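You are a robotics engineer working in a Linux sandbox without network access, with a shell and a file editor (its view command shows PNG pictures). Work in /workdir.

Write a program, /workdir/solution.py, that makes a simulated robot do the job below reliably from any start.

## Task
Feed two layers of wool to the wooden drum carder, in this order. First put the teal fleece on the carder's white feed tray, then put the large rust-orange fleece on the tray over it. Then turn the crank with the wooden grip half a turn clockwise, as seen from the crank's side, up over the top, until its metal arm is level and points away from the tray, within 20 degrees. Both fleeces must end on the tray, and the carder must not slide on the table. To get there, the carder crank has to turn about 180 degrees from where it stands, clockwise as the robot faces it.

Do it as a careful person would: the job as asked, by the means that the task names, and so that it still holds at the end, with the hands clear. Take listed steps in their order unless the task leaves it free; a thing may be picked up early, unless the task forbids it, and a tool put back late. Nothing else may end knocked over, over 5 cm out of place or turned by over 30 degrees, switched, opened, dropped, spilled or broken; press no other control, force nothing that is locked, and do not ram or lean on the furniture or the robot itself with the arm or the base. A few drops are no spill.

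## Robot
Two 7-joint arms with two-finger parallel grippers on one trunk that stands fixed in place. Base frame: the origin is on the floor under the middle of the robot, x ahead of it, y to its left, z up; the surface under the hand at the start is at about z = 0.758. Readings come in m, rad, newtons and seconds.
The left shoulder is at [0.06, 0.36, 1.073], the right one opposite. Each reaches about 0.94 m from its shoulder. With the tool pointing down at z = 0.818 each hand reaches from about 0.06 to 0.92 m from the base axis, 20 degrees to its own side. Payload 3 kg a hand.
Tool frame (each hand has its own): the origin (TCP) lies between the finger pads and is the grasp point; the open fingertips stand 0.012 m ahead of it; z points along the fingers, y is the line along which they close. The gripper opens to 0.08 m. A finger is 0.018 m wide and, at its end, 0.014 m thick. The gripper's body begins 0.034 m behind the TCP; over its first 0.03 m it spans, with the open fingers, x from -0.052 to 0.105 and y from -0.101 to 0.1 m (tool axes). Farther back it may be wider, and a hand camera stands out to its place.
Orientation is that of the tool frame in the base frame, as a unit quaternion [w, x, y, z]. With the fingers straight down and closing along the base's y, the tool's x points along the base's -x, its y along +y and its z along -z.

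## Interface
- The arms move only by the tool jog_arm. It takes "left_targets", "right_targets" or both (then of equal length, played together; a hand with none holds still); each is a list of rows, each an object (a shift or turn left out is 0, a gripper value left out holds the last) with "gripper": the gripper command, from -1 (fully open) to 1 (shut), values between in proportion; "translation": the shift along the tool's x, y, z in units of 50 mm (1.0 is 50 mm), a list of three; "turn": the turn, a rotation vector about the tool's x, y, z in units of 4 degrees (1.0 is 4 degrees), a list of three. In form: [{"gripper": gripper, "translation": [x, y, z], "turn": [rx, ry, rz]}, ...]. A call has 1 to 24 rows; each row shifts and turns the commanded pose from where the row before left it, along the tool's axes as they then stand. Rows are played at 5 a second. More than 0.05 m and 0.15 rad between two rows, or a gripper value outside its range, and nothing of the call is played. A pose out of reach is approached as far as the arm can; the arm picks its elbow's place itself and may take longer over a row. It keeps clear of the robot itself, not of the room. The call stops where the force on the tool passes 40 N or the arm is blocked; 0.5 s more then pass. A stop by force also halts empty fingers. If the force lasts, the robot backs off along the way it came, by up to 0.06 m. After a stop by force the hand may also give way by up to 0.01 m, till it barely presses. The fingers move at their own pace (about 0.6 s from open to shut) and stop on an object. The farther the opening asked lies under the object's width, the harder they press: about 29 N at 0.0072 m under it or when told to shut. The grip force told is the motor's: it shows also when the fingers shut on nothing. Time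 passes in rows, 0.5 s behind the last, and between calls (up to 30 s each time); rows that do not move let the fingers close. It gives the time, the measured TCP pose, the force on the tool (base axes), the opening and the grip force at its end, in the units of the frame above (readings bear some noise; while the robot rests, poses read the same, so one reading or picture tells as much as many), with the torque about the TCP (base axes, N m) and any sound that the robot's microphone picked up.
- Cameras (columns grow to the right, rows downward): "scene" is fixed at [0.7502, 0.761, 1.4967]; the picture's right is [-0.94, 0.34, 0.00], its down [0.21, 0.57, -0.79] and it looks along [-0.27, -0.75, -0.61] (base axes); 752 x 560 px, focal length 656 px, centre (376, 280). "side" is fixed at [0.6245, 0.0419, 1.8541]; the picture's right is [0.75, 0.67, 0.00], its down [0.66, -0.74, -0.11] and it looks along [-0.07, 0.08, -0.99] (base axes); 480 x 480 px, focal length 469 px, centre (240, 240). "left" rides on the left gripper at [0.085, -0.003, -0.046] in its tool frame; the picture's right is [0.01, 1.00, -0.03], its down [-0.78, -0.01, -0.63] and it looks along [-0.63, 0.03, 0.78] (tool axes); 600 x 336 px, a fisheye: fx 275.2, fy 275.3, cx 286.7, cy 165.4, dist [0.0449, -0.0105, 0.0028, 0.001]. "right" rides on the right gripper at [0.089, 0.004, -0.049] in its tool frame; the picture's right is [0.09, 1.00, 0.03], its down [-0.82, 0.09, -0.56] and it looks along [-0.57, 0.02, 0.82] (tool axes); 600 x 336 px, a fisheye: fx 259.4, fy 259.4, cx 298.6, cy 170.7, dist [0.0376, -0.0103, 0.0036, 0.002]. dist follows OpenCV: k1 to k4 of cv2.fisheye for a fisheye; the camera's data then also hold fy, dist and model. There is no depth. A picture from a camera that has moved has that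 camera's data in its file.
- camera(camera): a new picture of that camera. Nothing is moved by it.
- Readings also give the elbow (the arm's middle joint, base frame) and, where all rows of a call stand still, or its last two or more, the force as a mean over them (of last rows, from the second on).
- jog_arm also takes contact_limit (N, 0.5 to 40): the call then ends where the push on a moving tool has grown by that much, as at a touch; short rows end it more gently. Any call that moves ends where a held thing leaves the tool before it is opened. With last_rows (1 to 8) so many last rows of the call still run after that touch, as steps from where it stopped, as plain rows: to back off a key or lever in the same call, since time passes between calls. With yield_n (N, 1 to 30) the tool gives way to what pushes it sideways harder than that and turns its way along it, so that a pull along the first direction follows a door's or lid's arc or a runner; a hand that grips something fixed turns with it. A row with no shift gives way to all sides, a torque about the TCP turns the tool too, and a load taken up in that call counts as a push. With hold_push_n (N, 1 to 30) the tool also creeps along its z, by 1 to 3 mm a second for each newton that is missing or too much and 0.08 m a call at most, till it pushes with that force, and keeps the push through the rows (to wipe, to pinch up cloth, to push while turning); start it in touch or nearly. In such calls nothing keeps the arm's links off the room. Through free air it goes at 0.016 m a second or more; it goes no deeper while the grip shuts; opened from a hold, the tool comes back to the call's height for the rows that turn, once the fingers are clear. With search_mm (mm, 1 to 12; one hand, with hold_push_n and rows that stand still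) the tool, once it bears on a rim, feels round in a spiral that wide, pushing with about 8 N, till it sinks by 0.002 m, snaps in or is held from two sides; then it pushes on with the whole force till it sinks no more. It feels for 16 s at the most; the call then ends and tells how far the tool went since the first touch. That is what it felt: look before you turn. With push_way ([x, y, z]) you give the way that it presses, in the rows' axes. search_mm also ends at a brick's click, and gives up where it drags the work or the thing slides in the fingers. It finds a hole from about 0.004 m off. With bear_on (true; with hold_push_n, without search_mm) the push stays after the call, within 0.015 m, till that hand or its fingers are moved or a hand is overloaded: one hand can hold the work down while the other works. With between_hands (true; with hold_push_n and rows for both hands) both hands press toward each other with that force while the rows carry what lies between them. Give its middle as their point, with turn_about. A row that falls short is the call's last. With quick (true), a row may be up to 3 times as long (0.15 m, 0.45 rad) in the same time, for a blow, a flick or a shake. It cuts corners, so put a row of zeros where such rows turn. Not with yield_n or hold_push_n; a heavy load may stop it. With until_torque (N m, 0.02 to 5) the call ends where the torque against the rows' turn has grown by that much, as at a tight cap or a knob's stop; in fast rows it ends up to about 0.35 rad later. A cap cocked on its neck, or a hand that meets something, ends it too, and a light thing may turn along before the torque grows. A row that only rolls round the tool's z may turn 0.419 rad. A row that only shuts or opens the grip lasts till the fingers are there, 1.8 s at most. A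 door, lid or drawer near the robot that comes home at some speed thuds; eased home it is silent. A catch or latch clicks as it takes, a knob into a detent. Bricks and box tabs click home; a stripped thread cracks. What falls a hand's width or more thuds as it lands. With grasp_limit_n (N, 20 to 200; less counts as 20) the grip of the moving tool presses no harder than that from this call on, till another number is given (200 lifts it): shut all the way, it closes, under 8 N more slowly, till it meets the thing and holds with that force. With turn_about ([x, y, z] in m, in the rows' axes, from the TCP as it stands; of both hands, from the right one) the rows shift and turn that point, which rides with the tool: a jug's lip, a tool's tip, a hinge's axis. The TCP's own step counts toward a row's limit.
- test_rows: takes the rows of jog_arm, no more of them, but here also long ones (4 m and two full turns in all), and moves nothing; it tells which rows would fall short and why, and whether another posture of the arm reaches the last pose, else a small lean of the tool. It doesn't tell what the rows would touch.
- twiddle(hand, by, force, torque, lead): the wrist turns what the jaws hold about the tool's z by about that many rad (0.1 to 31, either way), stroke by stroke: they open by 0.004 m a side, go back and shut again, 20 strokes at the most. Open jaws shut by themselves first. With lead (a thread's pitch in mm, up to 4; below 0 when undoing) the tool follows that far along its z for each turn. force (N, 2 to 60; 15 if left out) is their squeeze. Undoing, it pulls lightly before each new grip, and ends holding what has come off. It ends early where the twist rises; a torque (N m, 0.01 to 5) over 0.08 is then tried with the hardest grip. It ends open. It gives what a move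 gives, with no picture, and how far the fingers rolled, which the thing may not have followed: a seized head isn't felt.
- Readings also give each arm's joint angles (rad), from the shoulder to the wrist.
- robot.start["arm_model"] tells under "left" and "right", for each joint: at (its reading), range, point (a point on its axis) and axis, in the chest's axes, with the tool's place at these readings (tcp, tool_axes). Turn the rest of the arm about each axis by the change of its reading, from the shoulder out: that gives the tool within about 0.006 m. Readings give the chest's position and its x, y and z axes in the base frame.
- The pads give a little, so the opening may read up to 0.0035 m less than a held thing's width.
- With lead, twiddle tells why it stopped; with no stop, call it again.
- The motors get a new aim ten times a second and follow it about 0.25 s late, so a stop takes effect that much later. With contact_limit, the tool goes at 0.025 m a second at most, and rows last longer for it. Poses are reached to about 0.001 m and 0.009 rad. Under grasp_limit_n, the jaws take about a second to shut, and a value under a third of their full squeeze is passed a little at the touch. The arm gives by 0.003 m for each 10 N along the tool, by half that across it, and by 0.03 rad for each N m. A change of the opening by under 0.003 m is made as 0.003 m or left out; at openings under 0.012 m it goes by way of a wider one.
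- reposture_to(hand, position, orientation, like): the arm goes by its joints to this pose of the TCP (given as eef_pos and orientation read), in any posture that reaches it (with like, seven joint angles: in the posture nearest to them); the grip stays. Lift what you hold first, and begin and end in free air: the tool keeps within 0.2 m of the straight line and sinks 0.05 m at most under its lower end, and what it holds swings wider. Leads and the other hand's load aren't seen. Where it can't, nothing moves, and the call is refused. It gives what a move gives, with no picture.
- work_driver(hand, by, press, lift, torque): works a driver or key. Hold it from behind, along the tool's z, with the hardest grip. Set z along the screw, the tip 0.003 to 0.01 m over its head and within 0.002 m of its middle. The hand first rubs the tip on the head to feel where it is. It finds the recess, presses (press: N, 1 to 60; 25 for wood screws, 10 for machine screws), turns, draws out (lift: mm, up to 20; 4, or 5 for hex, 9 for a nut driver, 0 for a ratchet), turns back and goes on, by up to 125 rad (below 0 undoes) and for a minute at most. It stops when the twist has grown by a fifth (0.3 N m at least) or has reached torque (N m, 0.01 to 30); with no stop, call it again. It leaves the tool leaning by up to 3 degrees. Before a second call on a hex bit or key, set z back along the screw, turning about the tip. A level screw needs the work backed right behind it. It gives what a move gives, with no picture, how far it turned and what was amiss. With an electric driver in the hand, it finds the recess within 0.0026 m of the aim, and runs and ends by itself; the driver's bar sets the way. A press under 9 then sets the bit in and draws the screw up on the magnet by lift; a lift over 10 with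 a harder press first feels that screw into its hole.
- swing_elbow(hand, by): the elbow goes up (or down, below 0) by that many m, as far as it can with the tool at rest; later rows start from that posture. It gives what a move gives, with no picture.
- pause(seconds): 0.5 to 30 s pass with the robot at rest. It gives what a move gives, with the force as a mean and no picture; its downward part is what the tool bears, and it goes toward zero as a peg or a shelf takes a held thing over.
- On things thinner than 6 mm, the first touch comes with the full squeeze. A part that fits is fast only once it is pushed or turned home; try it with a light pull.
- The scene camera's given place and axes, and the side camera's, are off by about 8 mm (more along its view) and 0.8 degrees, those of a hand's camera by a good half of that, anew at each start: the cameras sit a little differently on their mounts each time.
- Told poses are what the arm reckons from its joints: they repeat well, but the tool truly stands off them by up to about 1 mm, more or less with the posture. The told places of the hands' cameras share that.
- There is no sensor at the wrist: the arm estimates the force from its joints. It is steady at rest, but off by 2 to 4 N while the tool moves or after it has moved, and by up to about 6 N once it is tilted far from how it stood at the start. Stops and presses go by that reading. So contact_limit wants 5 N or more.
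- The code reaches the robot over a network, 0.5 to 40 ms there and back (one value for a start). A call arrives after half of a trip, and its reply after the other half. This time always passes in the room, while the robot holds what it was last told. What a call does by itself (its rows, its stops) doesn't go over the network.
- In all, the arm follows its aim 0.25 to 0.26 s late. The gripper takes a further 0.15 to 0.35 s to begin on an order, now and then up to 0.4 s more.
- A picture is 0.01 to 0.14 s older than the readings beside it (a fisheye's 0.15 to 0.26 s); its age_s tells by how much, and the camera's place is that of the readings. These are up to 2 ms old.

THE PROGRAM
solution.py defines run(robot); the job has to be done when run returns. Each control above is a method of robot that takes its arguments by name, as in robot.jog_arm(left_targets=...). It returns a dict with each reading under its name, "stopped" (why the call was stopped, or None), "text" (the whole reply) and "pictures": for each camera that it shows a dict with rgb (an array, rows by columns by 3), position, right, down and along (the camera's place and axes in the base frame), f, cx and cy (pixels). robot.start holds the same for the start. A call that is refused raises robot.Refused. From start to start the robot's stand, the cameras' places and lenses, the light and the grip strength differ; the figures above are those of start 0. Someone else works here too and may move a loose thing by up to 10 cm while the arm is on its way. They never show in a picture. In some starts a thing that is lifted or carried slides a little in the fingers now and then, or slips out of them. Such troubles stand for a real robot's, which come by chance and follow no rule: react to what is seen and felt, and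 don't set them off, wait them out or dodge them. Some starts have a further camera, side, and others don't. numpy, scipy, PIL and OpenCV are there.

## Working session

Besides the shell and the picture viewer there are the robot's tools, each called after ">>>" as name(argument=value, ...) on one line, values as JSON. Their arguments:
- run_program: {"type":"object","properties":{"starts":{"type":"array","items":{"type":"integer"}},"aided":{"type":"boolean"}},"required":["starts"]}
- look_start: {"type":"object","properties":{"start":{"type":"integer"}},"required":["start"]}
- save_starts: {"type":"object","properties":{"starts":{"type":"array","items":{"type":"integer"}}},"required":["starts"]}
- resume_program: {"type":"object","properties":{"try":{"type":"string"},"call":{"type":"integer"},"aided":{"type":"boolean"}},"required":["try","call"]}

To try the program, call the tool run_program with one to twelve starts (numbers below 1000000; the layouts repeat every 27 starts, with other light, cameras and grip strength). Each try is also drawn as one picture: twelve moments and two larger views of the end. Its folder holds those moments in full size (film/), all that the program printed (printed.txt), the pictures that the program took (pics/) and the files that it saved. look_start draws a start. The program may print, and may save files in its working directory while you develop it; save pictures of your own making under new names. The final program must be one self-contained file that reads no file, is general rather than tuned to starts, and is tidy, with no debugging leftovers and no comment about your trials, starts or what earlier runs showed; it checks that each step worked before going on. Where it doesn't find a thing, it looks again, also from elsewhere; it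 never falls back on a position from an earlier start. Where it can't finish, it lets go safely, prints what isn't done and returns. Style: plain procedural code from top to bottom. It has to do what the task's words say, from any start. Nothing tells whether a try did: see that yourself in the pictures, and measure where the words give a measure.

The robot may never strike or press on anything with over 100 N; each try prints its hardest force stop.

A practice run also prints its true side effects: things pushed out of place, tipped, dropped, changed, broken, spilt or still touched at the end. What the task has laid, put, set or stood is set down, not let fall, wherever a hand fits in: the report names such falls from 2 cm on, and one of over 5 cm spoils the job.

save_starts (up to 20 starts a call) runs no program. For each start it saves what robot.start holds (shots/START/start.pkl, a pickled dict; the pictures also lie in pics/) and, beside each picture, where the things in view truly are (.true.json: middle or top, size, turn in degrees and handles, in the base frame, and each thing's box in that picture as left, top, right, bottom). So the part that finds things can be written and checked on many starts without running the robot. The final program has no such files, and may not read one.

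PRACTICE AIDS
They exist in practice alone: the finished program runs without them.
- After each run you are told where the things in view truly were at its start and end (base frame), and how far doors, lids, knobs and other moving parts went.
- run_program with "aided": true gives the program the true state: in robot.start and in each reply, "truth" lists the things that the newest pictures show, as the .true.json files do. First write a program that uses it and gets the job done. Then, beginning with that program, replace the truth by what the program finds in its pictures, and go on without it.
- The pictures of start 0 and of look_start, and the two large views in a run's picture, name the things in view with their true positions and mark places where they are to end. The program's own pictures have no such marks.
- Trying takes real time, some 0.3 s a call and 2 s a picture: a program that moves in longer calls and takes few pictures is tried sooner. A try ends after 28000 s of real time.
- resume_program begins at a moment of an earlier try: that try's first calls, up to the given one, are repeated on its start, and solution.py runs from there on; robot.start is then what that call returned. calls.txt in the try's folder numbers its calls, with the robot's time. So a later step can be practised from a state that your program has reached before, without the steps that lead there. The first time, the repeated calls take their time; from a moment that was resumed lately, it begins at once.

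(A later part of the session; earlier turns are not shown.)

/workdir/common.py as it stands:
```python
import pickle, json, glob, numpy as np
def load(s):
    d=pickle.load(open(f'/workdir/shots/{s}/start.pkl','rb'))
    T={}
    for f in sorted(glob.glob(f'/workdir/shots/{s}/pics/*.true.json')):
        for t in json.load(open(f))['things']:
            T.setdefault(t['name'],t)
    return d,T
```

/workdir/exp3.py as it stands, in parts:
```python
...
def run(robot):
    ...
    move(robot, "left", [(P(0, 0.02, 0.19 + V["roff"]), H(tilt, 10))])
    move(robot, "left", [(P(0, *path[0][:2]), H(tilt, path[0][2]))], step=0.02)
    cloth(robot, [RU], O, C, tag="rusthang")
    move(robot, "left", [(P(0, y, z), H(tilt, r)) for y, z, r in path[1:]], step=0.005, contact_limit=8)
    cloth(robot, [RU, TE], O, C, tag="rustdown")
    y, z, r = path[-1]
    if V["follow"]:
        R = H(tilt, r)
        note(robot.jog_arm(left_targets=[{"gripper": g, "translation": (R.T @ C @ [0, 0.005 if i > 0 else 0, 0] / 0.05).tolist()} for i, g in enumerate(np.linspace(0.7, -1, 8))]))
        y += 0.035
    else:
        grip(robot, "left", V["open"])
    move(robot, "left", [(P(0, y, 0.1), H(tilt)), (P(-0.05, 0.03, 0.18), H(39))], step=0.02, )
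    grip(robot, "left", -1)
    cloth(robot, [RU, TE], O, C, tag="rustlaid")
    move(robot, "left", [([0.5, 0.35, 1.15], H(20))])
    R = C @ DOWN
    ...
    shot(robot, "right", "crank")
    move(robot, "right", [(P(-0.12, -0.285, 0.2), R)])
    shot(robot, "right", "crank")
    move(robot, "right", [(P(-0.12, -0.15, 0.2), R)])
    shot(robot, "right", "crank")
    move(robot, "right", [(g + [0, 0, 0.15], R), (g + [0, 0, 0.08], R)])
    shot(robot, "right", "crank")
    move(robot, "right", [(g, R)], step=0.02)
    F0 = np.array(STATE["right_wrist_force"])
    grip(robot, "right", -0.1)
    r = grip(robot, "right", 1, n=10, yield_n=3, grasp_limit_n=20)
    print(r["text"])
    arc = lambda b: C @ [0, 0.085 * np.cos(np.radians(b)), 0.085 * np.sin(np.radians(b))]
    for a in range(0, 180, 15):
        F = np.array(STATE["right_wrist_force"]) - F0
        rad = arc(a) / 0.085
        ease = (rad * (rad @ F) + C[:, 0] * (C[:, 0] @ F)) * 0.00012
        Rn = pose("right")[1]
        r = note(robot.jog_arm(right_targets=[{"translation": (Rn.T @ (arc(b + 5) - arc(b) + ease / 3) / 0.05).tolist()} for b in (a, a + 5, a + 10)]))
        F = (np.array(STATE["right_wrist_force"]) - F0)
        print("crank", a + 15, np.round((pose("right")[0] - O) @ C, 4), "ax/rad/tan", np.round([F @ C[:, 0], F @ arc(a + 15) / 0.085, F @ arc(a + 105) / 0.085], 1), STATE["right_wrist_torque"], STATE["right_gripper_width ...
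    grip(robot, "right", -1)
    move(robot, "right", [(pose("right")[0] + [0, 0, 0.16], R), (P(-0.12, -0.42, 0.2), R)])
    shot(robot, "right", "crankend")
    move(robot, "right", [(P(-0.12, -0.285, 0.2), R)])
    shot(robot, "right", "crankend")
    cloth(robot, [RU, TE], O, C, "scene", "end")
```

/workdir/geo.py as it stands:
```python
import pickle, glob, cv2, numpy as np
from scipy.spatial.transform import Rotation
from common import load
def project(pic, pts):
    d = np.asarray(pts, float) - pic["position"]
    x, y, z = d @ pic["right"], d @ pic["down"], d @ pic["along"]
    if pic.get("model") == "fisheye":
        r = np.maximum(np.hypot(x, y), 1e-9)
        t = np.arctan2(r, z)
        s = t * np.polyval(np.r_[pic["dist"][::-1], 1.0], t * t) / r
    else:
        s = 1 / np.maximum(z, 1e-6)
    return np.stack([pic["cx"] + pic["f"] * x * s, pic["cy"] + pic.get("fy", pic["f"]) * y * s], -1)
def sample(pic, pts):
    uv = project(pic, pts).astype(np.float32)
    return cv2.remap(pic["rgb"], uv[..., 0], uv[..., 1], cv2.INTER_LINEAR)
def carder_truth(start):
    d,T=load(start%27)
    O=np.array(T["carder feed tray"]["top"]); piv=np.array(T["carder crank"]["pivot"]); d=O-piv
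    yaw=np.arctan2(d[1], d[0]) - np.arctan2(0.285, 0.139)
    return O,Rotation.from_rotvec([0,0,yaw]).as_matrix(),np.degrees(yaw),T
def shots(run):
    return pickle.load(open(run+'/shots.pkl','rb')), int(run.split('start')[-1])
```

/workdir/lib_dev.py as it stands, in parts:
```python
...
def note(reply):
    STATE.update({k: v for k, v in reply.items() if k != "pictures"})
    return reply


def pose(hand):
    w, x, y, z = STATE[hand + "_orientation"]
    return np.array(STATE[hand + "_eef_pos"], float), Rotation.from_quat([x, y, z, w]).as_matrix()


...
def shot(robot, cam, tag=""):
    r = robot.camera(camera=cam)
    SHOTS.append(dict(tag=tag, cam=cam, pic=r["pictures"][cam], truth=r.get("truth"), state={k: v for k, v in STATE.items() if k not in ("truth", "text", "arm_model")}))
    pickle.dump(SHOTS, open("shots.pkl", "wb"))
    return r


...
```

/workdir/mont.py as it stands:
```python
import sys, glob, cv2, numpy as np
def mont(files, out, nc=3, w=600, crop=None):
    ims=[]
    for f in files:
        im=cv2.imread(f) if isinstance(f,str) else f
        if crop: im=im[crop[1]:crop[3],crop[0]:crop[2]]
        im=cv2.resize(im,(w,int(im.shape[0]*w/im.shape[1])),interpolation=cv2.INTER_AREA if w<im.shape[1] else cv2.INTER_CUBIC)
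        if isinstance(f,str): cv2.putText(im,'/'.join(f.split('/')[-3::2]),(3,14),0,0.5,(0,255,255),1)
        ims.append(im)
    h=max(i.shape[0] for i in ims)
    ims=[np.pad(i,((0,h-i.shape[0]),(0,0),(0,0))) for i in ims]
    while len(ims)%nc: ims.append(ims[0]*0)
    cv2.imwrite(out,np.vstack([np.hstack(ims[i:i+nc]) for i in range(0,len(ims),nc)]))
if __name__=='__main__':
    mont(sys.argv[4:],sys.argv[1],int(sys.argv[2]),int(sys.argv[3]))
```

View /workdir/v/b.jpg

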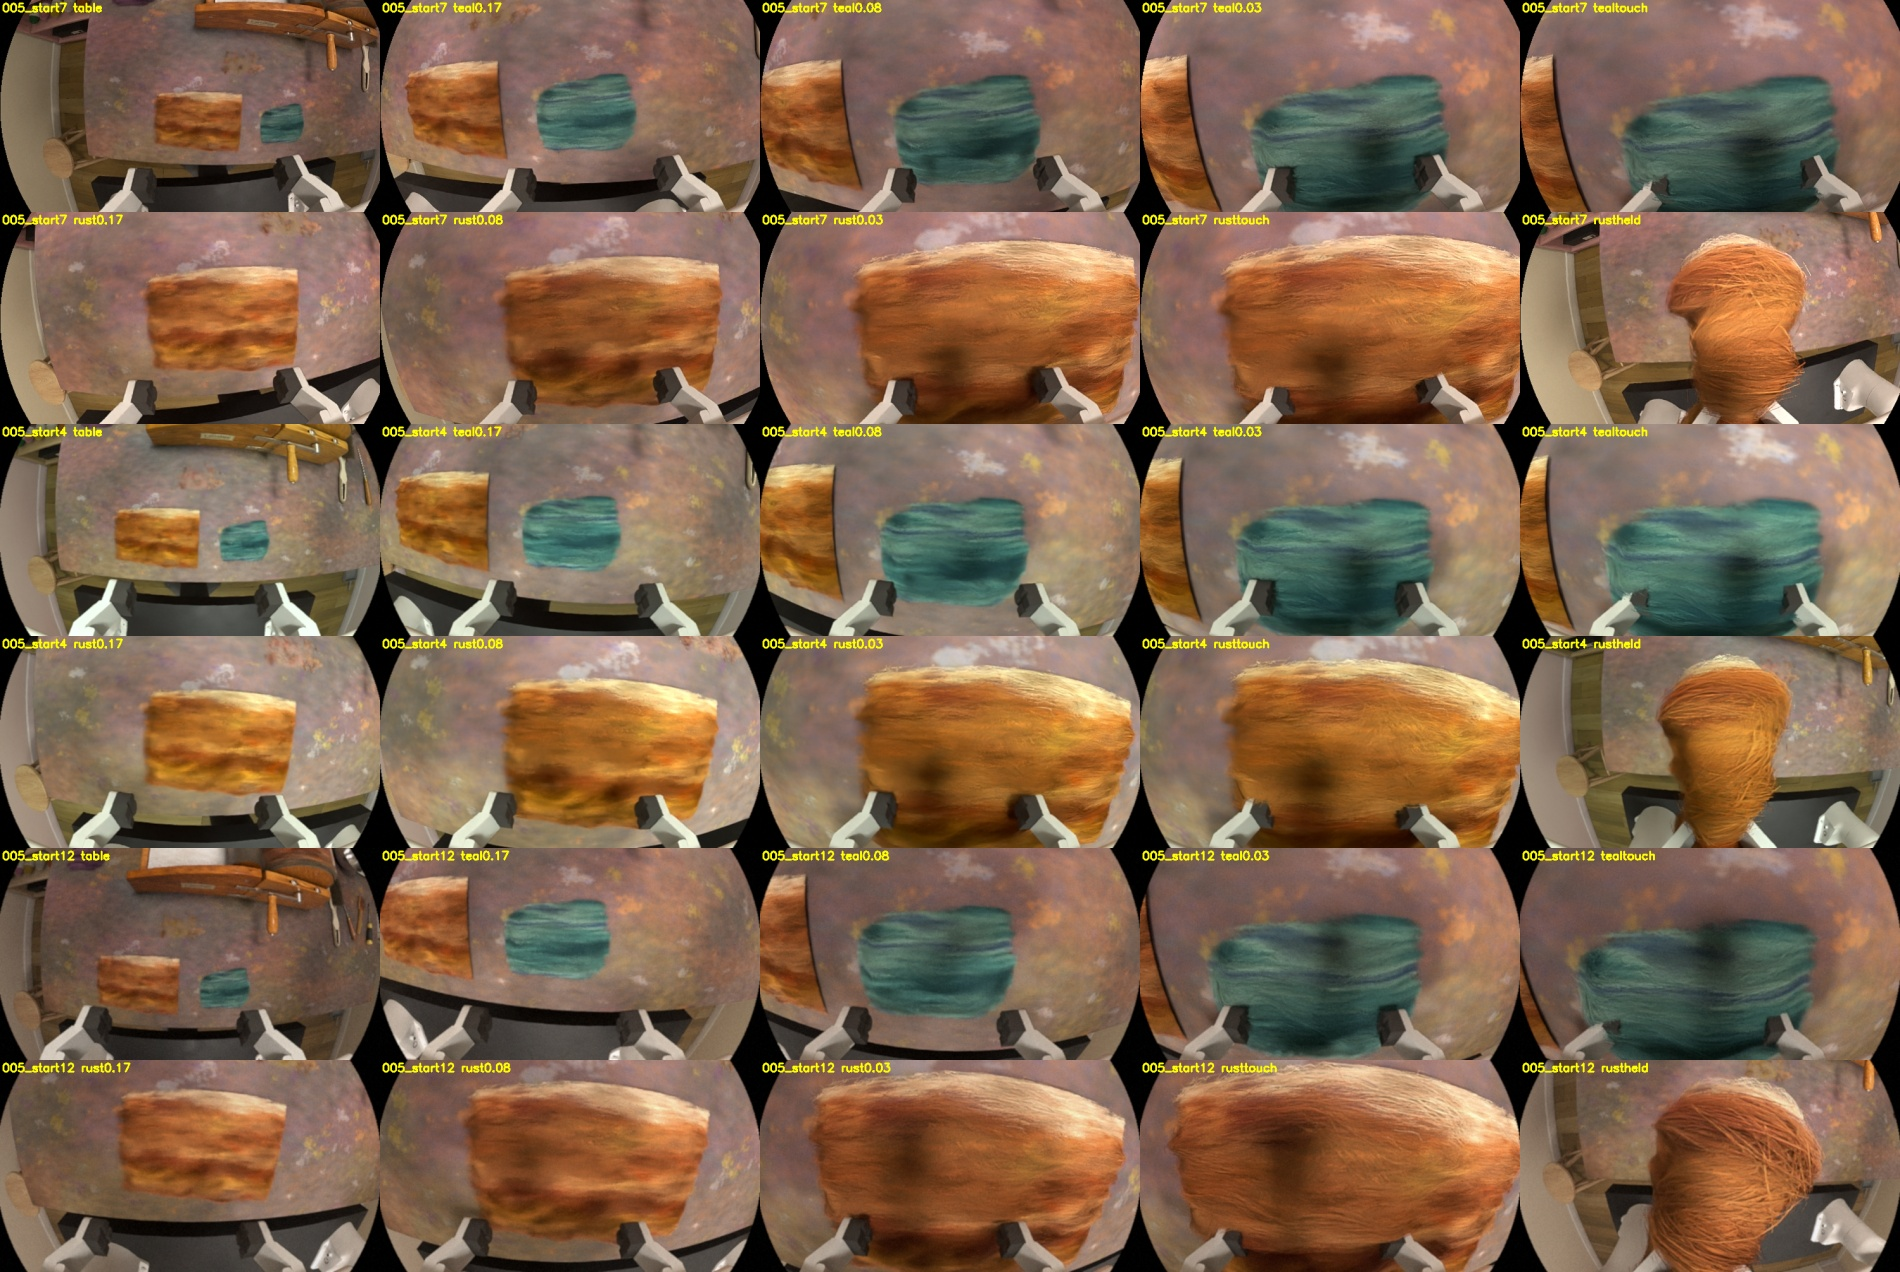

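```bash
cd /workdir; cat > main.py <<'E'
"""Lay the teal and then the rust fleece on the drum carder's tray, and turn its crank half a turn.

The left hand carries the fleeces, with its camera turned to the far side so that the fingers can
lean out toward the tray. The right hand turns the crank.

The carder's frame has its origin in the middle of the tray's top, x along the crank's axle (away
from the robot), y toward the tray's open end and z up. Lengths are in m, angles in degrees.
"""
import cv2
import numpy as np
from scipy import ndimage
from scipy.optimize import least_squares
from scipy.spatial.transform import Rotation

UP = np.array([0.0, 0.0, 1.0])
FINGERS_DOWN = np.diag([-1.0, 1.0, -1.0])
BASE = {"origin": np.zeros(3), "yaw": 0.0}
OPEN, HALF_OPEN, SHUT = -1.0, 0.0, 1.0
NOMINAL_TABLE = 0.758
TOUCH_HEIGHT = 0.017  # of the TCP over a surface when the fingertips bear on wool that lies on it

# The carder's build, in its own frame.
TRAY_OVER_TABLE = 0.0985
TRAY_HALF_WIDTH = 0.10
TRAY_END = 0.096
CRANK_AXLE = np.array([-0.285, 0.0365])  # y, z
CRANK_RADIUS = 0.085
GRIP_X = -0.205
CARDER_BOXES = [((-0.128, 0.20), (-0.445, 0.155), (-0.10, 0.035)),
                ((-0.128, 0.20), (-0.445, 0.03), (-0.10, 0.085)),
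                ((-0.255, -0.12), (-0.225, -0.175), (0.015, 0.06))]

READINGS = {}


# ---------------------------------------------------------------- geometry

def turned(axis, degrees):
    return Rotation.from_euler(axis, degrees, degrees=True).as_matrix()


def at(frame, x, y, z):
    """Base coordinates of a point, or of arrays of points, given in a frame."""
    return frame["origin"] + np.stack(np.broadcast_arrays(x, y, z), -1) @ turned("z", frame["yaw"]).T


def within(frame, points):
    """Coordinates in a frame of points given in the base frame."""
    return (points - frame["origin"]) @ turned("z", frame["yaw"])


def level_grid(frame, xs, ys, z, cell):
    return at(frame, np.arange(*xs, cell)[:, None], np.arange(*ys, cell)[None, :], z)


def box_corners(box):
    return np.stack(np.meshgrid(*box), -1).reshape(-1, 3)


def leaning(yaw, lean, roll=0.0):
    """Tool axes with the camera on the far side, the fingers leaning ahead and rolled to the right."""
    return turned("z", yaw) @ turned("x", -roll) @ turned("y", -lean) @ turned("z", 180) @ FINGERS_DOWN


# ---------------------------------------------------------------- moving

def note(reply):
    READINGS.update(reply)
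    return reply["stopped"]


def pose(hand):
    w, x, y, z = READINGS[hand + "_orientation"]
    return np.array(READINGS[hand + "_eef_pos"]), Rotation.from_quat([x, y, z, w]).as_matrix()


def play(robot, hand, rows, **options):
    """Play any number of rows; return why they were stopped, or None."""
    for first in range(0, len(rows), 24):
        stopped = note(robot.jog_arm(**{hand + "_targets": rows[first:first + 24]}, **options))
        if stopped:
            return stopped
    return None


def move(robot, hand, poses, step=0.04, **options):
    """Go through (position, axes) poses on straight lines; return why it was stopped, or None."""
    position, axes = pose(hand)
    rows = []
    for goal, goal_axes in poses:
        turn = Rotation.from_matrix(axes.T @ goal_axes).as_rotvec()
        count = 1 + int(max(np.linalg.norm(goal - position) / step, np.linalg.norm(turn) / 0.14))
        for i in range(count):
            row_axes = axes @ Rotation.from_rotvec(turn * i / count).as_matrix()
            rows.append({"translation": ((goal - position) @ row_axes / count / 0.05).tolist(),
                         "turn": (np.degrees(turn) / count / 4).tolist()})
        position, axes = goal, goal_axes
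    return play(robot, hand, rows, **options)


def travel(robot, hand, poses, step=0.04):
    """Move an empty hand through free air and make sure that it arrives."""
    stopped = move(robot, hand, poses, step)
    if np.linalg.norm(pose(hand)[0] - poses[-1][0]) > 0.02:
        raise RuntimeError(f"the {hand} hand fell short of its goal ({stopped or 'out of reach'})")


def shift(robot, hand, by, step=0.02, **options):
    position, axes = pose(hand)
    return move(robot, hand, [(position + by, axes)], step, **options)


def set_fingers(robot, hand, command, rows=1, **options):
    return play(robot, hand, [{"gripper": command}] * rows, **options)


def touch_down(robot, hand, lowest):
    """Lower the hand gently, to the given height at most; tell whether it met something."""
    position, axes = pose(hand)
    return bool(move(robot, hand, [(np.r_[position[:2], lowest], axes)], 0.004, contact_limit=6))


# ---------------------------------------------------------------- seeing

def project(view, points):
    """Pixels of points in a hand camera's fisheye picture."""
    x, y, z = ((points - view["position"]) @ view[axis] for axis in ("right", "down", "along"))
    radius = np.maximum(np.hypot(x, y), 1e-9)
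    angle = np.arctan2(radius, z)
    scale = angle * np.polyval(np.r_[view["dist"][::-1], 1.0], angle ** 2) / radius
    return np.stack([view["cx"] + view["f"] * x * scale, view["cy"] + view["fy"] * y * scale], -1)


def blank_out(view, corners):
    """The same view with the pixels that a box covers marked as unseen."""
    usable = view["usable"].copy()
    for face in ([0, 1, 3, 2], [4, 5, 7, 6], [0, 1, 5, 4], [2, 3, 7, 6], [0, 2, 6, 4], [1, 3, 7, 5]):
        outline = np.linspace(corners[face], corners[np.roll(face, -1)], 12, axis=1).reshape(-1, 3)
        cv2.fillPoly(usable, [np.round(project(view, outline)).astype(np.int32)], 0)
    return dict(view, usable=usable)


def look(robot, hand):
    """A picture from a hand at rest, with log colours and a mask of the pixels that show the room."""
    note(robot.pause(seconds=0.5))
    view = dict(robot.camera(camera=hand)["pictures"][hand])
    view["colour"] = np.log(cv2.GaussianBlur(view["rgb"].astype(np.float32), (0, 0), 0.8) + 6)
    rows, columns = np.indices(view["rgb"].shape[:2])
    view["usable"] = (np.hypot(columns - view["cx"], rows - view["cy"]) < 1.1 * view["f"]).astype(np.uint8)
    position, axes = pose(hand)
    gap = READINGS[hand + "_gripper_width"] / 2
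    for side in (-1, 1):
        finger = ((-0.014, 0.014), (side * (gap - 0.005), side * (gap + 0.024)), (-0.045, 0.016))
        view = blank_out(view, position + box_corners(finger) @ axes.T)
    return view


def sample(view, points):
    """The log colours that a view shows at a 2-d array of points, and which of these it sees."""
    pixels = project(view, points).astype(np.float32)
    return (cv2.remap(view["colour"], pixels, None, cv2.INTER_LINEAR),
            cv2.remap(view["usable"], pixels, None, cv2.INTER_NEAREST) > 0)


def median_colour(view, points):
    colour, seen = sample(view, points)
    return np.median(colour[seen], axis=0)


def has_hue(colour, table_colour, hue):
    """Which colours are teal, or orange like the rust wool and the wood, next to the table's."""
    red, green, blue = np.moveaxis(colour - table_colour, -1, 0)
    if hue == "teal":
        return (red - green < -0.25) & (red - blue < -0.2)
    return (red - blue > 0.42) & (red - green > 0.08)


def patches(mask, speck):
    """The connected parts of a mask, without specks and holes, the largest first."""
    kernel = np.ones((speck, speck), np.uint8)
    mask = cv2.morphologyEx(mask.astype(np.uint8), cv2.MORPH_CLOSE, np.ones((3, 3), np.uint8))
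    mask = cv2.morphologyEx(ndimage.binary_fill_holes(mask).astype(np.uint8), cv2.MORPH_OPEN, kernel)
    labels, count = ndimage.label(mask)
    return sorted((labels == i + 1 for i in range(count)), key=np.sum, reverse=True)


# ---------------------------------------------------------------- finding the carder

def spot_tray(view):
    """Rough frame of the carder: where a white square has wood on three sides. None if nowhere."""
    cell, z = 0.005, NOMINAL_TABLE + TRAY_OVER_TABLE
    table_colour = median_colour(view, level_grid(BASE, (0.35, 0.7), (-0.6, 0.6), NOMINAL_TABLE, cell))
    x, y = np.meshgrid(np.abs(np.arange(-25, 26)) * cell, np.arange(-25, 26) * cell, indexing="ij")
    floor = (x < TRAY_HALF_WIDTH) & (np.abs(y) < TRAY_END)
    rim = (x < TRAY_HALF_WIDTH + 0.022) & (y > -TRAY_END) & (y < TRAY_END + 0.018) & ~floor
    best, found = 0.45, None
    for yaw in range(-40, 41, 2):
        points = level_grid(dict(BASE, yaw=yaw), (0.2, 1.15), (-0.8, 0.8), z, cell)
        colour, seen = sample(view, points)
        wood = seen & has_hue(colour, table_colour, "orange")
        white = seen & (colour[..., 2] > table_colour[2] + 0.4)
        score = (cv2.filter2D(white.astype(np.float32), -1, floor / floor.sum())
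                 * cv2.filter2D(wood.astype(np.float32), -1, rim / rim.sum()))
        if score.max() > best:
            best = score.max()
            found = {"origin": points.reshape(-1, 3)[score.argmax()], "yaw": yaw, "table_colour": table_colour}
    return found


def fit_tray(carder, views):
    """Fit the carder's frame to the three edges where the tray meets wood. None if they don't fit."""
    edges = [((1, 0), TRAY_HALF_WIDTH), ((-1, 0), TRAY_HALF_WIDTH), ((0, 1), TRAY_END)]
    along, across = np.linspace(-0.075, 0.075, 31)[:, None], np.linspace(-0.018, 0.018, 73)[None, :]
    marks = []
    for view in views:
        for (nx, ny), distance in edges:
            points = at(carder, nx * (distance + across) + ny * along, ny * (distance + across) + nx * along, 0)
            colour, seen = sample(view, points)
            rise = ndimage.gaussian_filter1d(colour[..., 0] - colour[..., 2], 2, axis=1, order=1)
            for i, j in enumerate(rise.argmax(axis=1)):
                if seen[i, max(j - 8, 0):j + 8].all() and rise[i, j] > 0.025:
                    marks.append([*view["position"], *(points[i, j] - view["position"]), nx, ny, distance])
    if len(marks) < 40 * len(views):
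        return None
    eyes, rays, normals, distances = np.split(np.array(marks), [3, 6, 8], axis=1)

    def misses(guess):
        hits = eyes + rays * (guess[2] - eyes[:, 2:]) / rays[:, 2:]
        return (within({"origin": guess[:3], "yaw": guess[3]}, hits)[:, :2] * normals).sum(1) - distances[:, 0]

    fit = least_squares(misses, [*carder["origin"], carder["yaw"]], loss="soft_l1", f_scale=0.0005)
    if np.median(np.abs(fit.fun)) > 0.002 or abs(fit.x[2] - carder["origin"][2]) > 0.04:
        return None
    return dict(carder, origin=fit.x[:3], yaw=fit.x[3])


def over_tray(carder, y=0.02):
    """A pose of the left hand in which its camera looks straight down on the tray."""
    return at(carder, -0.06, y, 0.2), leaning(carder["yaw"], 36)


def find_carder(robot):
    travel(robot, "right", [(np.array([0.38, -0.62, 1.15]), FINGERS_DOWN)])
    travel(robot, "left", [(np.array([0.55, 0.12, 1.22]), turned("z", -90) @ FINGERS_DOWN)])
    for place in ([0.62, 0.06, 1.25], [0.70, 0.25, 1.22], [0.62, -0.12, 1.22], [0.5, 0.1, 1.3]):
        travel(robot, "left", [(np.array(place), leaning(0, 39))])
        carder = spot_tray(look(robot, "left"))
        views = []
        for y in (-0.01, 0.09):
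            if carder:
                travel(robot, "left", [over_tray(carder, y)])
                views.append(look(robot, "left"))
                carder = fit_tray(carder, views)
        if carder:
            shoulder = np.add(READINGS["chest position"], robot.start["arm_model"]["left"]["point"][0])
            reach = np.linalg.norm((carder["origin"] - shoulder)[:2])
            return dict(carder, table=carder["origin"][2] - TRAY_OVER_TABLE,
                        lean=np.interp(reach, [0.76, 0.87], [12, 27]))
    raise RuntimeError("the carder's tray was not found")


# ---------------------------------------------------------------- the fleeces

def describe(carder, cells, cell):
    """Middle, heading, length and area of a patch of wool; the heading makes it fit the tray's width."""
    middle, (width, length), angle = cv2.minAreaRect(within(carder, cells)[:, :2].astype(np.float32))
    angle, odd = (angle + 45) % 90 - 45, (angle + 45) // 90 % 2
    if odd:
        width, length = length, width
    if width > max(length, 2 * TRAY_HALF_WIDTH) + 0.025:
        angle, width, length = angle + 90, length, width
    return {"middle": np.r_[at(carder, *middle, 0)[:2], cells[0, 2]], "yaw": carder["yaw"] + angle,
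            "length": length, "width": width, "area": len(cells) * cell ** 2, "cells": cells}


def wool_on_table(carder, view, hue):
    """The patch of wool of this hue that a view shows on the table, or None."""
    cell = 0.003
    for box in CARDER_BOXES:
        view = blank_out(view, at(carder, *box_corners(box).T))
    points = level_grid(carder, (-0.66, 0.15), (-0.48, 0.48), carder["table"] + 0.005 - carder["origin"][2], cell)
    colour, seen = sample(view, points)
    wool = seen & has_hue(colour, carder["table_colour"], hue)
    tinge = colour - carder["table_colour"]
    bare = seen & (np.ptp(tinge, axis=-1) < 0.15)
    lighter = tinge - (np.median(tinge[bare]) if bare.any() else 0)
    for patch in patches(wool, 7):
        if hue == "orange":
            if np.median(lighter[patch][:, 0]) < -0.2:
                continue  # the wooden floor, in the shade beyond the table's edge
            cream_edge = (seen & (lighter[..., 0] > 0.2) & (lighter[..., 0] - lighter[..., 2] > 0.03)
                          & (ndimage.distance_transform_edt(~patch) * cell < 0.025))
            patch = patches(patch | cream_edge, 7)[0]
        found = describe(carder, points[patch], cell)
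        if found["area"] > (0.003 if hue == "teal" else 0.008) and max(found["length"], found["width"]) < 0.35:
            return found
    return None


def wool_on_tray(carder, view, hue):
    """The patch of wool of this hue that a view shows between the tray's walls, or None."""
    cell = 0.002
    points = level_grid(carder, (-0.092, 0.093), (-0.092, 0.091), 0.005, cell)
    colour, seen = sample(view, points)
    found = patches(seen & has_hue(colour, carder["table_colour"], hue), 5)
    return describe(carder, points[found[0]], cell) if found else None


def search_table(robot, carder, hue):
    for x, y in ((-0.36, 0.0), (-0.3, 0.25), (-0.3, -0.2), (-0.12, 0.25)):
        travel(robot, "left", [(at(carder, x, y, 0.28), leaning(carder["yaw"], 30))])
        found = wool_on_table(carder, look(robot, "left"), hue)
        if found:
            return found
    return None


def pinch_point(wool):
    """Where to pinch: a fleece longer than the tray is taken nearer to its outer end."""
    return wool["middle"] + turned("z", wool["yaw"])[:, 1] * np.clip((wool["length"] - 0.19) / 2, 0.003, 0.04)


def come_down_on(robot, carder, hue, wool):
    """Bring the open fingers close over a fleece on the table, following it if it is moved."""
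    for _ in range(5):
        travel(robot, "left", [(wool["middle"] + 0.19 * UP, leaning(wool["yaw"], carder["lean"]))])
        before, wool = wool, wool_on_table(carder, look(robot, "left"), hue)
        if not wool:
            return None
        if np.linalg.norm(wool["middle"] - before["middle"]) > 0.025:
            continue
        travel(robot, "left", [(pinch_point(wool) + 0.05 * UP, leaning(wool["yaw"], carder["lean"]))])
        view = look(robot, "left")
        close = wool_on_table(carder, view, hue)
        expected = wool["cells"][sample(view, wool["cells"][None])[1][0]]
        if close and np.linalg.norm(close["cells"].mean(0) - expected.mean(0)) < 0.014:
            return wool
    return None


def holds_wool():
    return 0.0012 < READINGS["left_gripper_width"] < 0.035


def pinch_up(robot, surface):
    """Set the open fingertips on the wool and gather a fold of it; tell whether they hold one."""
    if not touch_down(robot, "left", surface - 0.005):
        return False
    set_fingers(robot, "left", SHUT, 6, hold_push_n=5, push_way=(-UP @ pose("left")[1]).tolist())
    return holds_wool()


def carry_to_tray(robot, carder, hang):
    """Lift the fleece clear and take it over the side wall; tell whether it is still held."""
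    position, axes = pose("left")
    level = leaning(carder["yaw"], carder["lean"])
    stopped = move(robot, "left", [(position + hang * UP, axes), (at(carder, -0.25, 0.02, hang + 0.07), level),
                                   (at(carder, 0, 0.02, hang + 0.07), leaning(carder["yaw"], carder["lean"], 8))], 0.03)
    return not stopped and holds_wool()


def lay_flat(robot, carder):
    """Set a small fleece down till the fingertips feel the tray, and spread it by opening them."""
    axes = leaning(carder["yaw"], carder["lean"])
    if move(robot, "left", [(at(carder, 0, 0.018, 0.06), axes)], 0.015) or not holds_wool():
        return False
    if touch_down(robot, "left", carder["origin"][2]):
        felt = pose("left")[0][2] - TOUCH_HEIGHT
        if abs(felt - carder["origin"][2]) < 0.012:
            carder["origin"][2] = felt
        shift(robot, "left", 0.003 * UP)
    set_fingers(robot, "left", OPEN)
    return True


def lay_along(robot, carder):
    """Set a long fleece's hanging end down before the roller and pay it out toward the open end."""
    sweep = [(at(carder, 0, y, z), leaning(carder["yaw"], carder["lean"], roll)) for y, z, roll in
             ((-0.045, 0.16, 15), (-0.042, 0.14, 15), (0.01, 0.095, 10), (0.042, 0.06, 5), (0.052, 0.026, 0))]
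    if move(robot, "left", sweep[:1], 0.02) or move(robot, "left", sweep[1:-1], 0.008):
        return False
    move(robot, "left", sweep[-1:], 0.005, contact_limit=7)
    if not holds_wool():
        return False
    set_fingers(robot, "left", HALF_OPEN)
    return True


def lies_on_tray(carder, wool, least_area):
    if not wool or wool["area"] < least_area:
        return False
    x, y, _ = within(carder, wool["cells"].mean(0))
    return abs(x) < 0.03 and abs(y) < 0.04


def feed(robot, carder, hue, lay, hang, least_area):
    """Put one fleece on the tray and see that it lies there."""
    for _ in range(6):
        wool = search_table(robot, carder, hue)
        if not wool:
            raise RuntimeError(f"the {hue} fleece was not found")
        if not come_down_on(robot, carder, hue, wool):
            continue
        laid = pinch_up(robot, carder["table"]) and carry_to_tray(robot, carder, hang) and lay(robot, carder)
        if not laid:
            let_go(robot, carder)
            continue
        shift(robot, "left", 0.06 * UP)
        set_fingers(robot, "left", OPEN)
        travel(robot, "left", [over_tray(carder)])
        if lies_on_tray(carder, wool_on_tray(carder, look(robot, "left"), hue), least_area):
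            return
    raise RuntimeError(f"the {hue} fleece could not be laid on the tray")


def let_go(robot, carder):
    """Set down what the left hand still holds, open it and raise it."""
    if holds_wool():
        touch_down(robot, "left", carder["table"])
    set_fingers(robot, "left", OPEN)
    shift(robot, "left", max(carder["origin"][2] + 0.18 - pose("left")[0][2], 0) * UP)


# ---------------------------------------------------------------- the crank

def crank_arm(angle):
    """From the axle to the grip (y, z); the arm points at the tray at 0 degrees and up at 90."""
    return CRANK_RADIUS * np.array([np.cos(np.radians(angle)), np.sin(np.radians(angle))])


def grip_in_views(carder, views):
    """Where (y, z) on the crank's circle all views show a wooden rod along x, or None."""
    y, z = np.meshgrid(*(np.arange(-0.12, 0.12, 0.001) + middle for middle in CRANK_AXLE), indexing="ij")
    solid = np.ones(y.shape, bool)
    for view in views:
        table_colour = median_colour(view, level_grid(carder, (-0.35, -0.15), (-0.6, 0.1), -TRAY_OVER_TABLE, 0.005))
        wood = [has_hue(sample(view, at(carder, GRIP_X + dx, y, z))[0], table_colour, "orange")
                for dx in (-0.02, -0.01, 0.0)]
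        solid &= ndimage.binary_closing(np.all(wood, axis=0), iterations=5)
    for patch in patches(solid, 9):
        grip = np.array([y[patch].mean(), z[patch].mean()])
        if abs(np.linalg.norm(grip - CRANK_AXLE) - CRANK_RADIUS) < 0.022:
            return grip
    return None


def find_crank(robot, carder):
    """The grip's place (y, z) and the crank's angle, from three places of the right hand's camera."""
    axes = turned("z", carder["yaw"]) @ FINGERS_DOWN
    for x, z in ((-0.2, 0.21), (-0.24, 0.26)):
        views = []
        for aside in (-0.13, 0.0, 0.13):
            travel(robot, "right", [(at(carder, x, CRANK_AXLE[0] + aside, z), axes)])
            views.append(look(robot, "right"))
        grip = grip_in_views(carder, views)
        if grip is not None:
            y, z = grip - CRANK_AXLE
            return grip, (np.degrees(np.arctan2(z, y)) + 90) % 360 - 90
    raise RuntimeError("the crank's grip was not found")


def swing_crank(robot, carder, grip, angle):
    """Take the grip from above and lead it over the top, easing off whatever would push the carder."""
    frame_axes = turned("z", carder["yaw"])
    place = at(carder, GRIP_X, *grip)
    travel(robot, "right", [(np.r_[place[:2], pose("right")[0][2]], frame_axes @ FINGERS_DOWN),
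                            (place + 0.04 * UP, frame_axes @ FINGERS_DOWN)])
    if touch_down(robot, "right", place[2]):
        return
    idle_force = np.array(READINGS["right_wrist_force"])
    set_fingers(robot, "right", -0.2)
    set_fingers(robot, "right", SHUT, 10, yield_n=3, grasp_limit_n=20)
    angles = np.linspace(angle, 180, 2 * int(abs(180 - angle) / 10) + 3)
    for i in range(0, len(angles) - 1, 2):
        force = (READINGS["right_wrist_force"] - idle_force) @ frame_axes
        if not 0.015 < READINGS["right_gripper_width"] < 0.035 or np.linalg.norm(force) > 20:
            return
        outward = crank_arm(angles[i]) / CRANK_RADIUS
        ease = 0.00006 * np.r_[force[0], outward * (outward @ force[1:])]
        steps = [np.r_[0, crank_arm(angles[j + 1]) - crank_arm(angles[j])] + ease for j in (i, i + 1)]
        if play(robot, "right", [{"translation": (frame_axes @ step @ pose("right")[1] / 0.05).tolist()}
                                 for step in steps]):
            return


def turn_crank(robot, carder):
    travel(robot, "left", [(np.array([0.5, 0.42, 1.15]), leaning(0, 20))])
    grip, angle = find_crank(robot, carder)
    for _ in range(4):
        swing_crank(robot, carder, grip, angle)
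        set_fingers(robot, "right", OPEN)
        shift(robot, "right", (carder["origin"][2] + 0.21 - pose("right")[0][2]) * UP, 0.03)
        grip, angle = find_crank(robot, carder)
        if abs(angle - 180) < 10:
            return
    raise RuntimeError(f"the crank stands {180 - angle:.0f} degrees short of level")


# ---------------------------------------------------------------- the job

def run(robot):
    note(robot.start)
    to_do = ["teal fleece on the tray", "rust fleece over it", "half a turn of the crank"]
    try:
        carder = find_carder(robot)
        feed(robot, carder, "teal", lay_flat, hang=0.075, least_area=0.006)
        to_do.pop(0)
        feed(robot, carder, "orange", lay_along, hang=0.15, least_area=0.016)
        to_do.pop(0)
        turn_crank(robot, carder)
    except (RuntimeError, robot.Refused) as trouble:
        print(f"Stopped: {trouble}. Not done: {', '.join(to_do)}.")
        return
    print("Both fleeces are on the tray and the crank has made half a turn.")
E
cat > offline.py <<'E'
import importlib, main as M, numpy as np
from geo import *
class Fake:
    def __init__(s,shot): s.shot=shot
    def pause(s,seconds): return dict(s.shot['state'],stopped=None)
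    def camera(s,camera): return {'pictures':{camera:s.shot['pic']}}
def view(shot): return M.look(Fake(shot),shot['cam'])
E
python3 - <<'E'
from offline import *
from mont import mont
import time
np.set_printoptions(linewidth=200,precision=1,suppress=True)
ims=[]
for r in sorted(glob.glob('runs/005_*')):
    S,st=shots(r);O,C,yaw,T=carder_truth(st); yaw+=0.17
    g=lambda t:[view(s) for s in S if s['tag']==t]
    t=time.time();c=M.spot_tray(g('survey')[0]); print(r,'coarse',(c['origin']-O)*1e3,round(c['yaw']-yaw,2),round(time.time()-t,2))
    for n in (1,2):
        c=M.fit_tray(c,g('tray')[:n]); print('  fine',(c['origin']-O)*1e3,round(c['yaw']-yaw,2))
    c['table']=c['origin'][2]-0.0985
    for hue,n,k in (('teal','teal wool fleece','teal'),('orange','rust and gold wool fleece','rust')):
        for tag in ('table',k+'0.17',k+'0.08',k+'0.03'):
            v=g(tag)[0]; t=time.time();w=M.wool_on_table(c,v,hue)
            if tag.endswith('0.17'): w0=w
            ex=''
            if tag[-2]=='0': ex=(w['cells'].mean(0)-w0['cells'][M.sample(v,w0['cells'][None])[1][0]].mean(0))*1e3
            print('  ',tag,(w['middle']-T[n]['centre'])*1e3,np.array([w['yaw']-yaw,w['length']*1e3,w['width']*1e3,w['area']*1e4]),ex,round(time.time()-t,2))
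            if tag[-2:] in('17','le') :
                for box in M.CARDER_BOXES: v=M.blank_out(v,M.at(c,*M.box_corners(box).T))
                im=v['rgb'][...,::-1].copy(); im[v['usable']==0,0]=200
                for u in M.project(v,w['cells'][::5]).astype(int): im[u[1],u[0]]=(0,255,0)
                ims.append(im)
    V=g('crank'); print('  grip',M.grip_in_views(c,[V[0],V[3]])*1e3)
mont(ims,'v/a.jpg',4,480)
E
```

```text
runs/005_start1 coarse [6.1 4.  5.5] -0.48 0.45
  fine [  4.8 -10.1  37.4] 0.22Traceback (most recent call last):
  File "<stdin>", line 11, in <module>
TypeError: 'NoneType' object is not subscriptable
```

View /workdir/v/a.jpg

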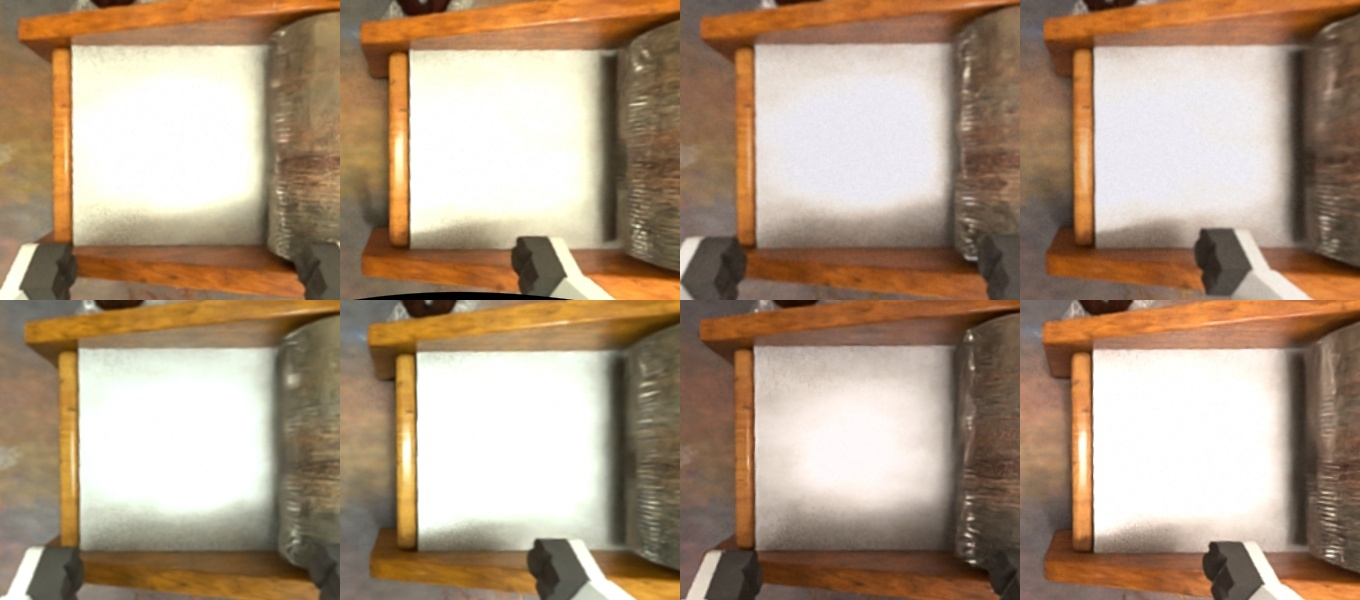

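```bash
cd /workdir; python3 - <<'E'
from offline import *
from mont import mont
np.set_printoptions(linewidth=200,precision=2,suppress=True)
ims=[]
for r in sorted(glob.glob('runs/005_*')):
    S,st=shots(r);O,C,yaw,T=carder_truth(st); yaw+=0.17
    g=lambda t:[view(s) for s in S if s['tag']==t]
    v=g('tray')[0]; c=dict(origin=O,yaw=yaw)
    im=v['rgb'][...,::-1].copy(); im[v['usable']==0,0]=255; ims.append(im)
    a=np.linspace(-0.012,0.012,13)[None]
    for P in (M.at(c,0.1+a,0,0),M.at(c,-0.1-a,0,0),M.at(c,0,0.096+a,0)):
        col,seen=M.sample(v,P); print(st,(col[0,:,0]-col[0,:,2]),seen.all())
mont(ims,'v/a.jpg',2,600)
E
```

```text
1 [0.12 0.14 0.14 0.15 0.17 0.18 0.18 0.2  0.28 0.42 0.51 0.55 0.56] True
1 [0.28 0.29 0.28 0.33 0.48 0.6  0.66 0.69 0.68 0.68 0.7  0.8  1.09] True
1 [0.03 0.03 0.03 0.04 0.04 0.05 0.08 0.3  0.89 0.98 0.76 0.91 1.18] True
12 [0.1  0.1  0.09 0.1  0.1  0.11 0.13 0.15 0.17 0.25 0.4  0.48 0.49] True
12 [0.27 0.28 0.27 0.28 0.36 0.59 0.77 0.8  0.79 0.78 0.76 0.75 0.84] True
12 [0.06 0.06 0.06 0.07 0.09 0.21 0.61 0.9  0.71 0.68 0.92 1.14 1.22] True
4 [0.03 0.03 0.03 0.03 0.04 0.05 0.08 0.17 0.3  0.35 0.36 0.37 0.38] True
4 [0.15 0.15 0.15 0.16 0.17 0.18 0.29 0.53 0.71 0.78 0.82 0.81 0.78] True
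4 [-0.01 -0.01 -0.01  0.06  0.39  0.79  0.62  0.53  0.73  1.    1.1   1.12  1.08] True
7 [0.13 0.13 0.13 0.13 0.13 0.14 0.13 0.15 0.24 0.44 0.46 0.41 0.41] True
7 [0.23 0.24 0.24 0.24 0.25 0.27 0.43 0.63 0.68 0.69 0.69 0.69 0.7 ] True
7 [0.12 0.12 0.12 0.11 0.11 0.13 0.4  0.96 0.93 0.8  0.89 1.03 1.06] True
```

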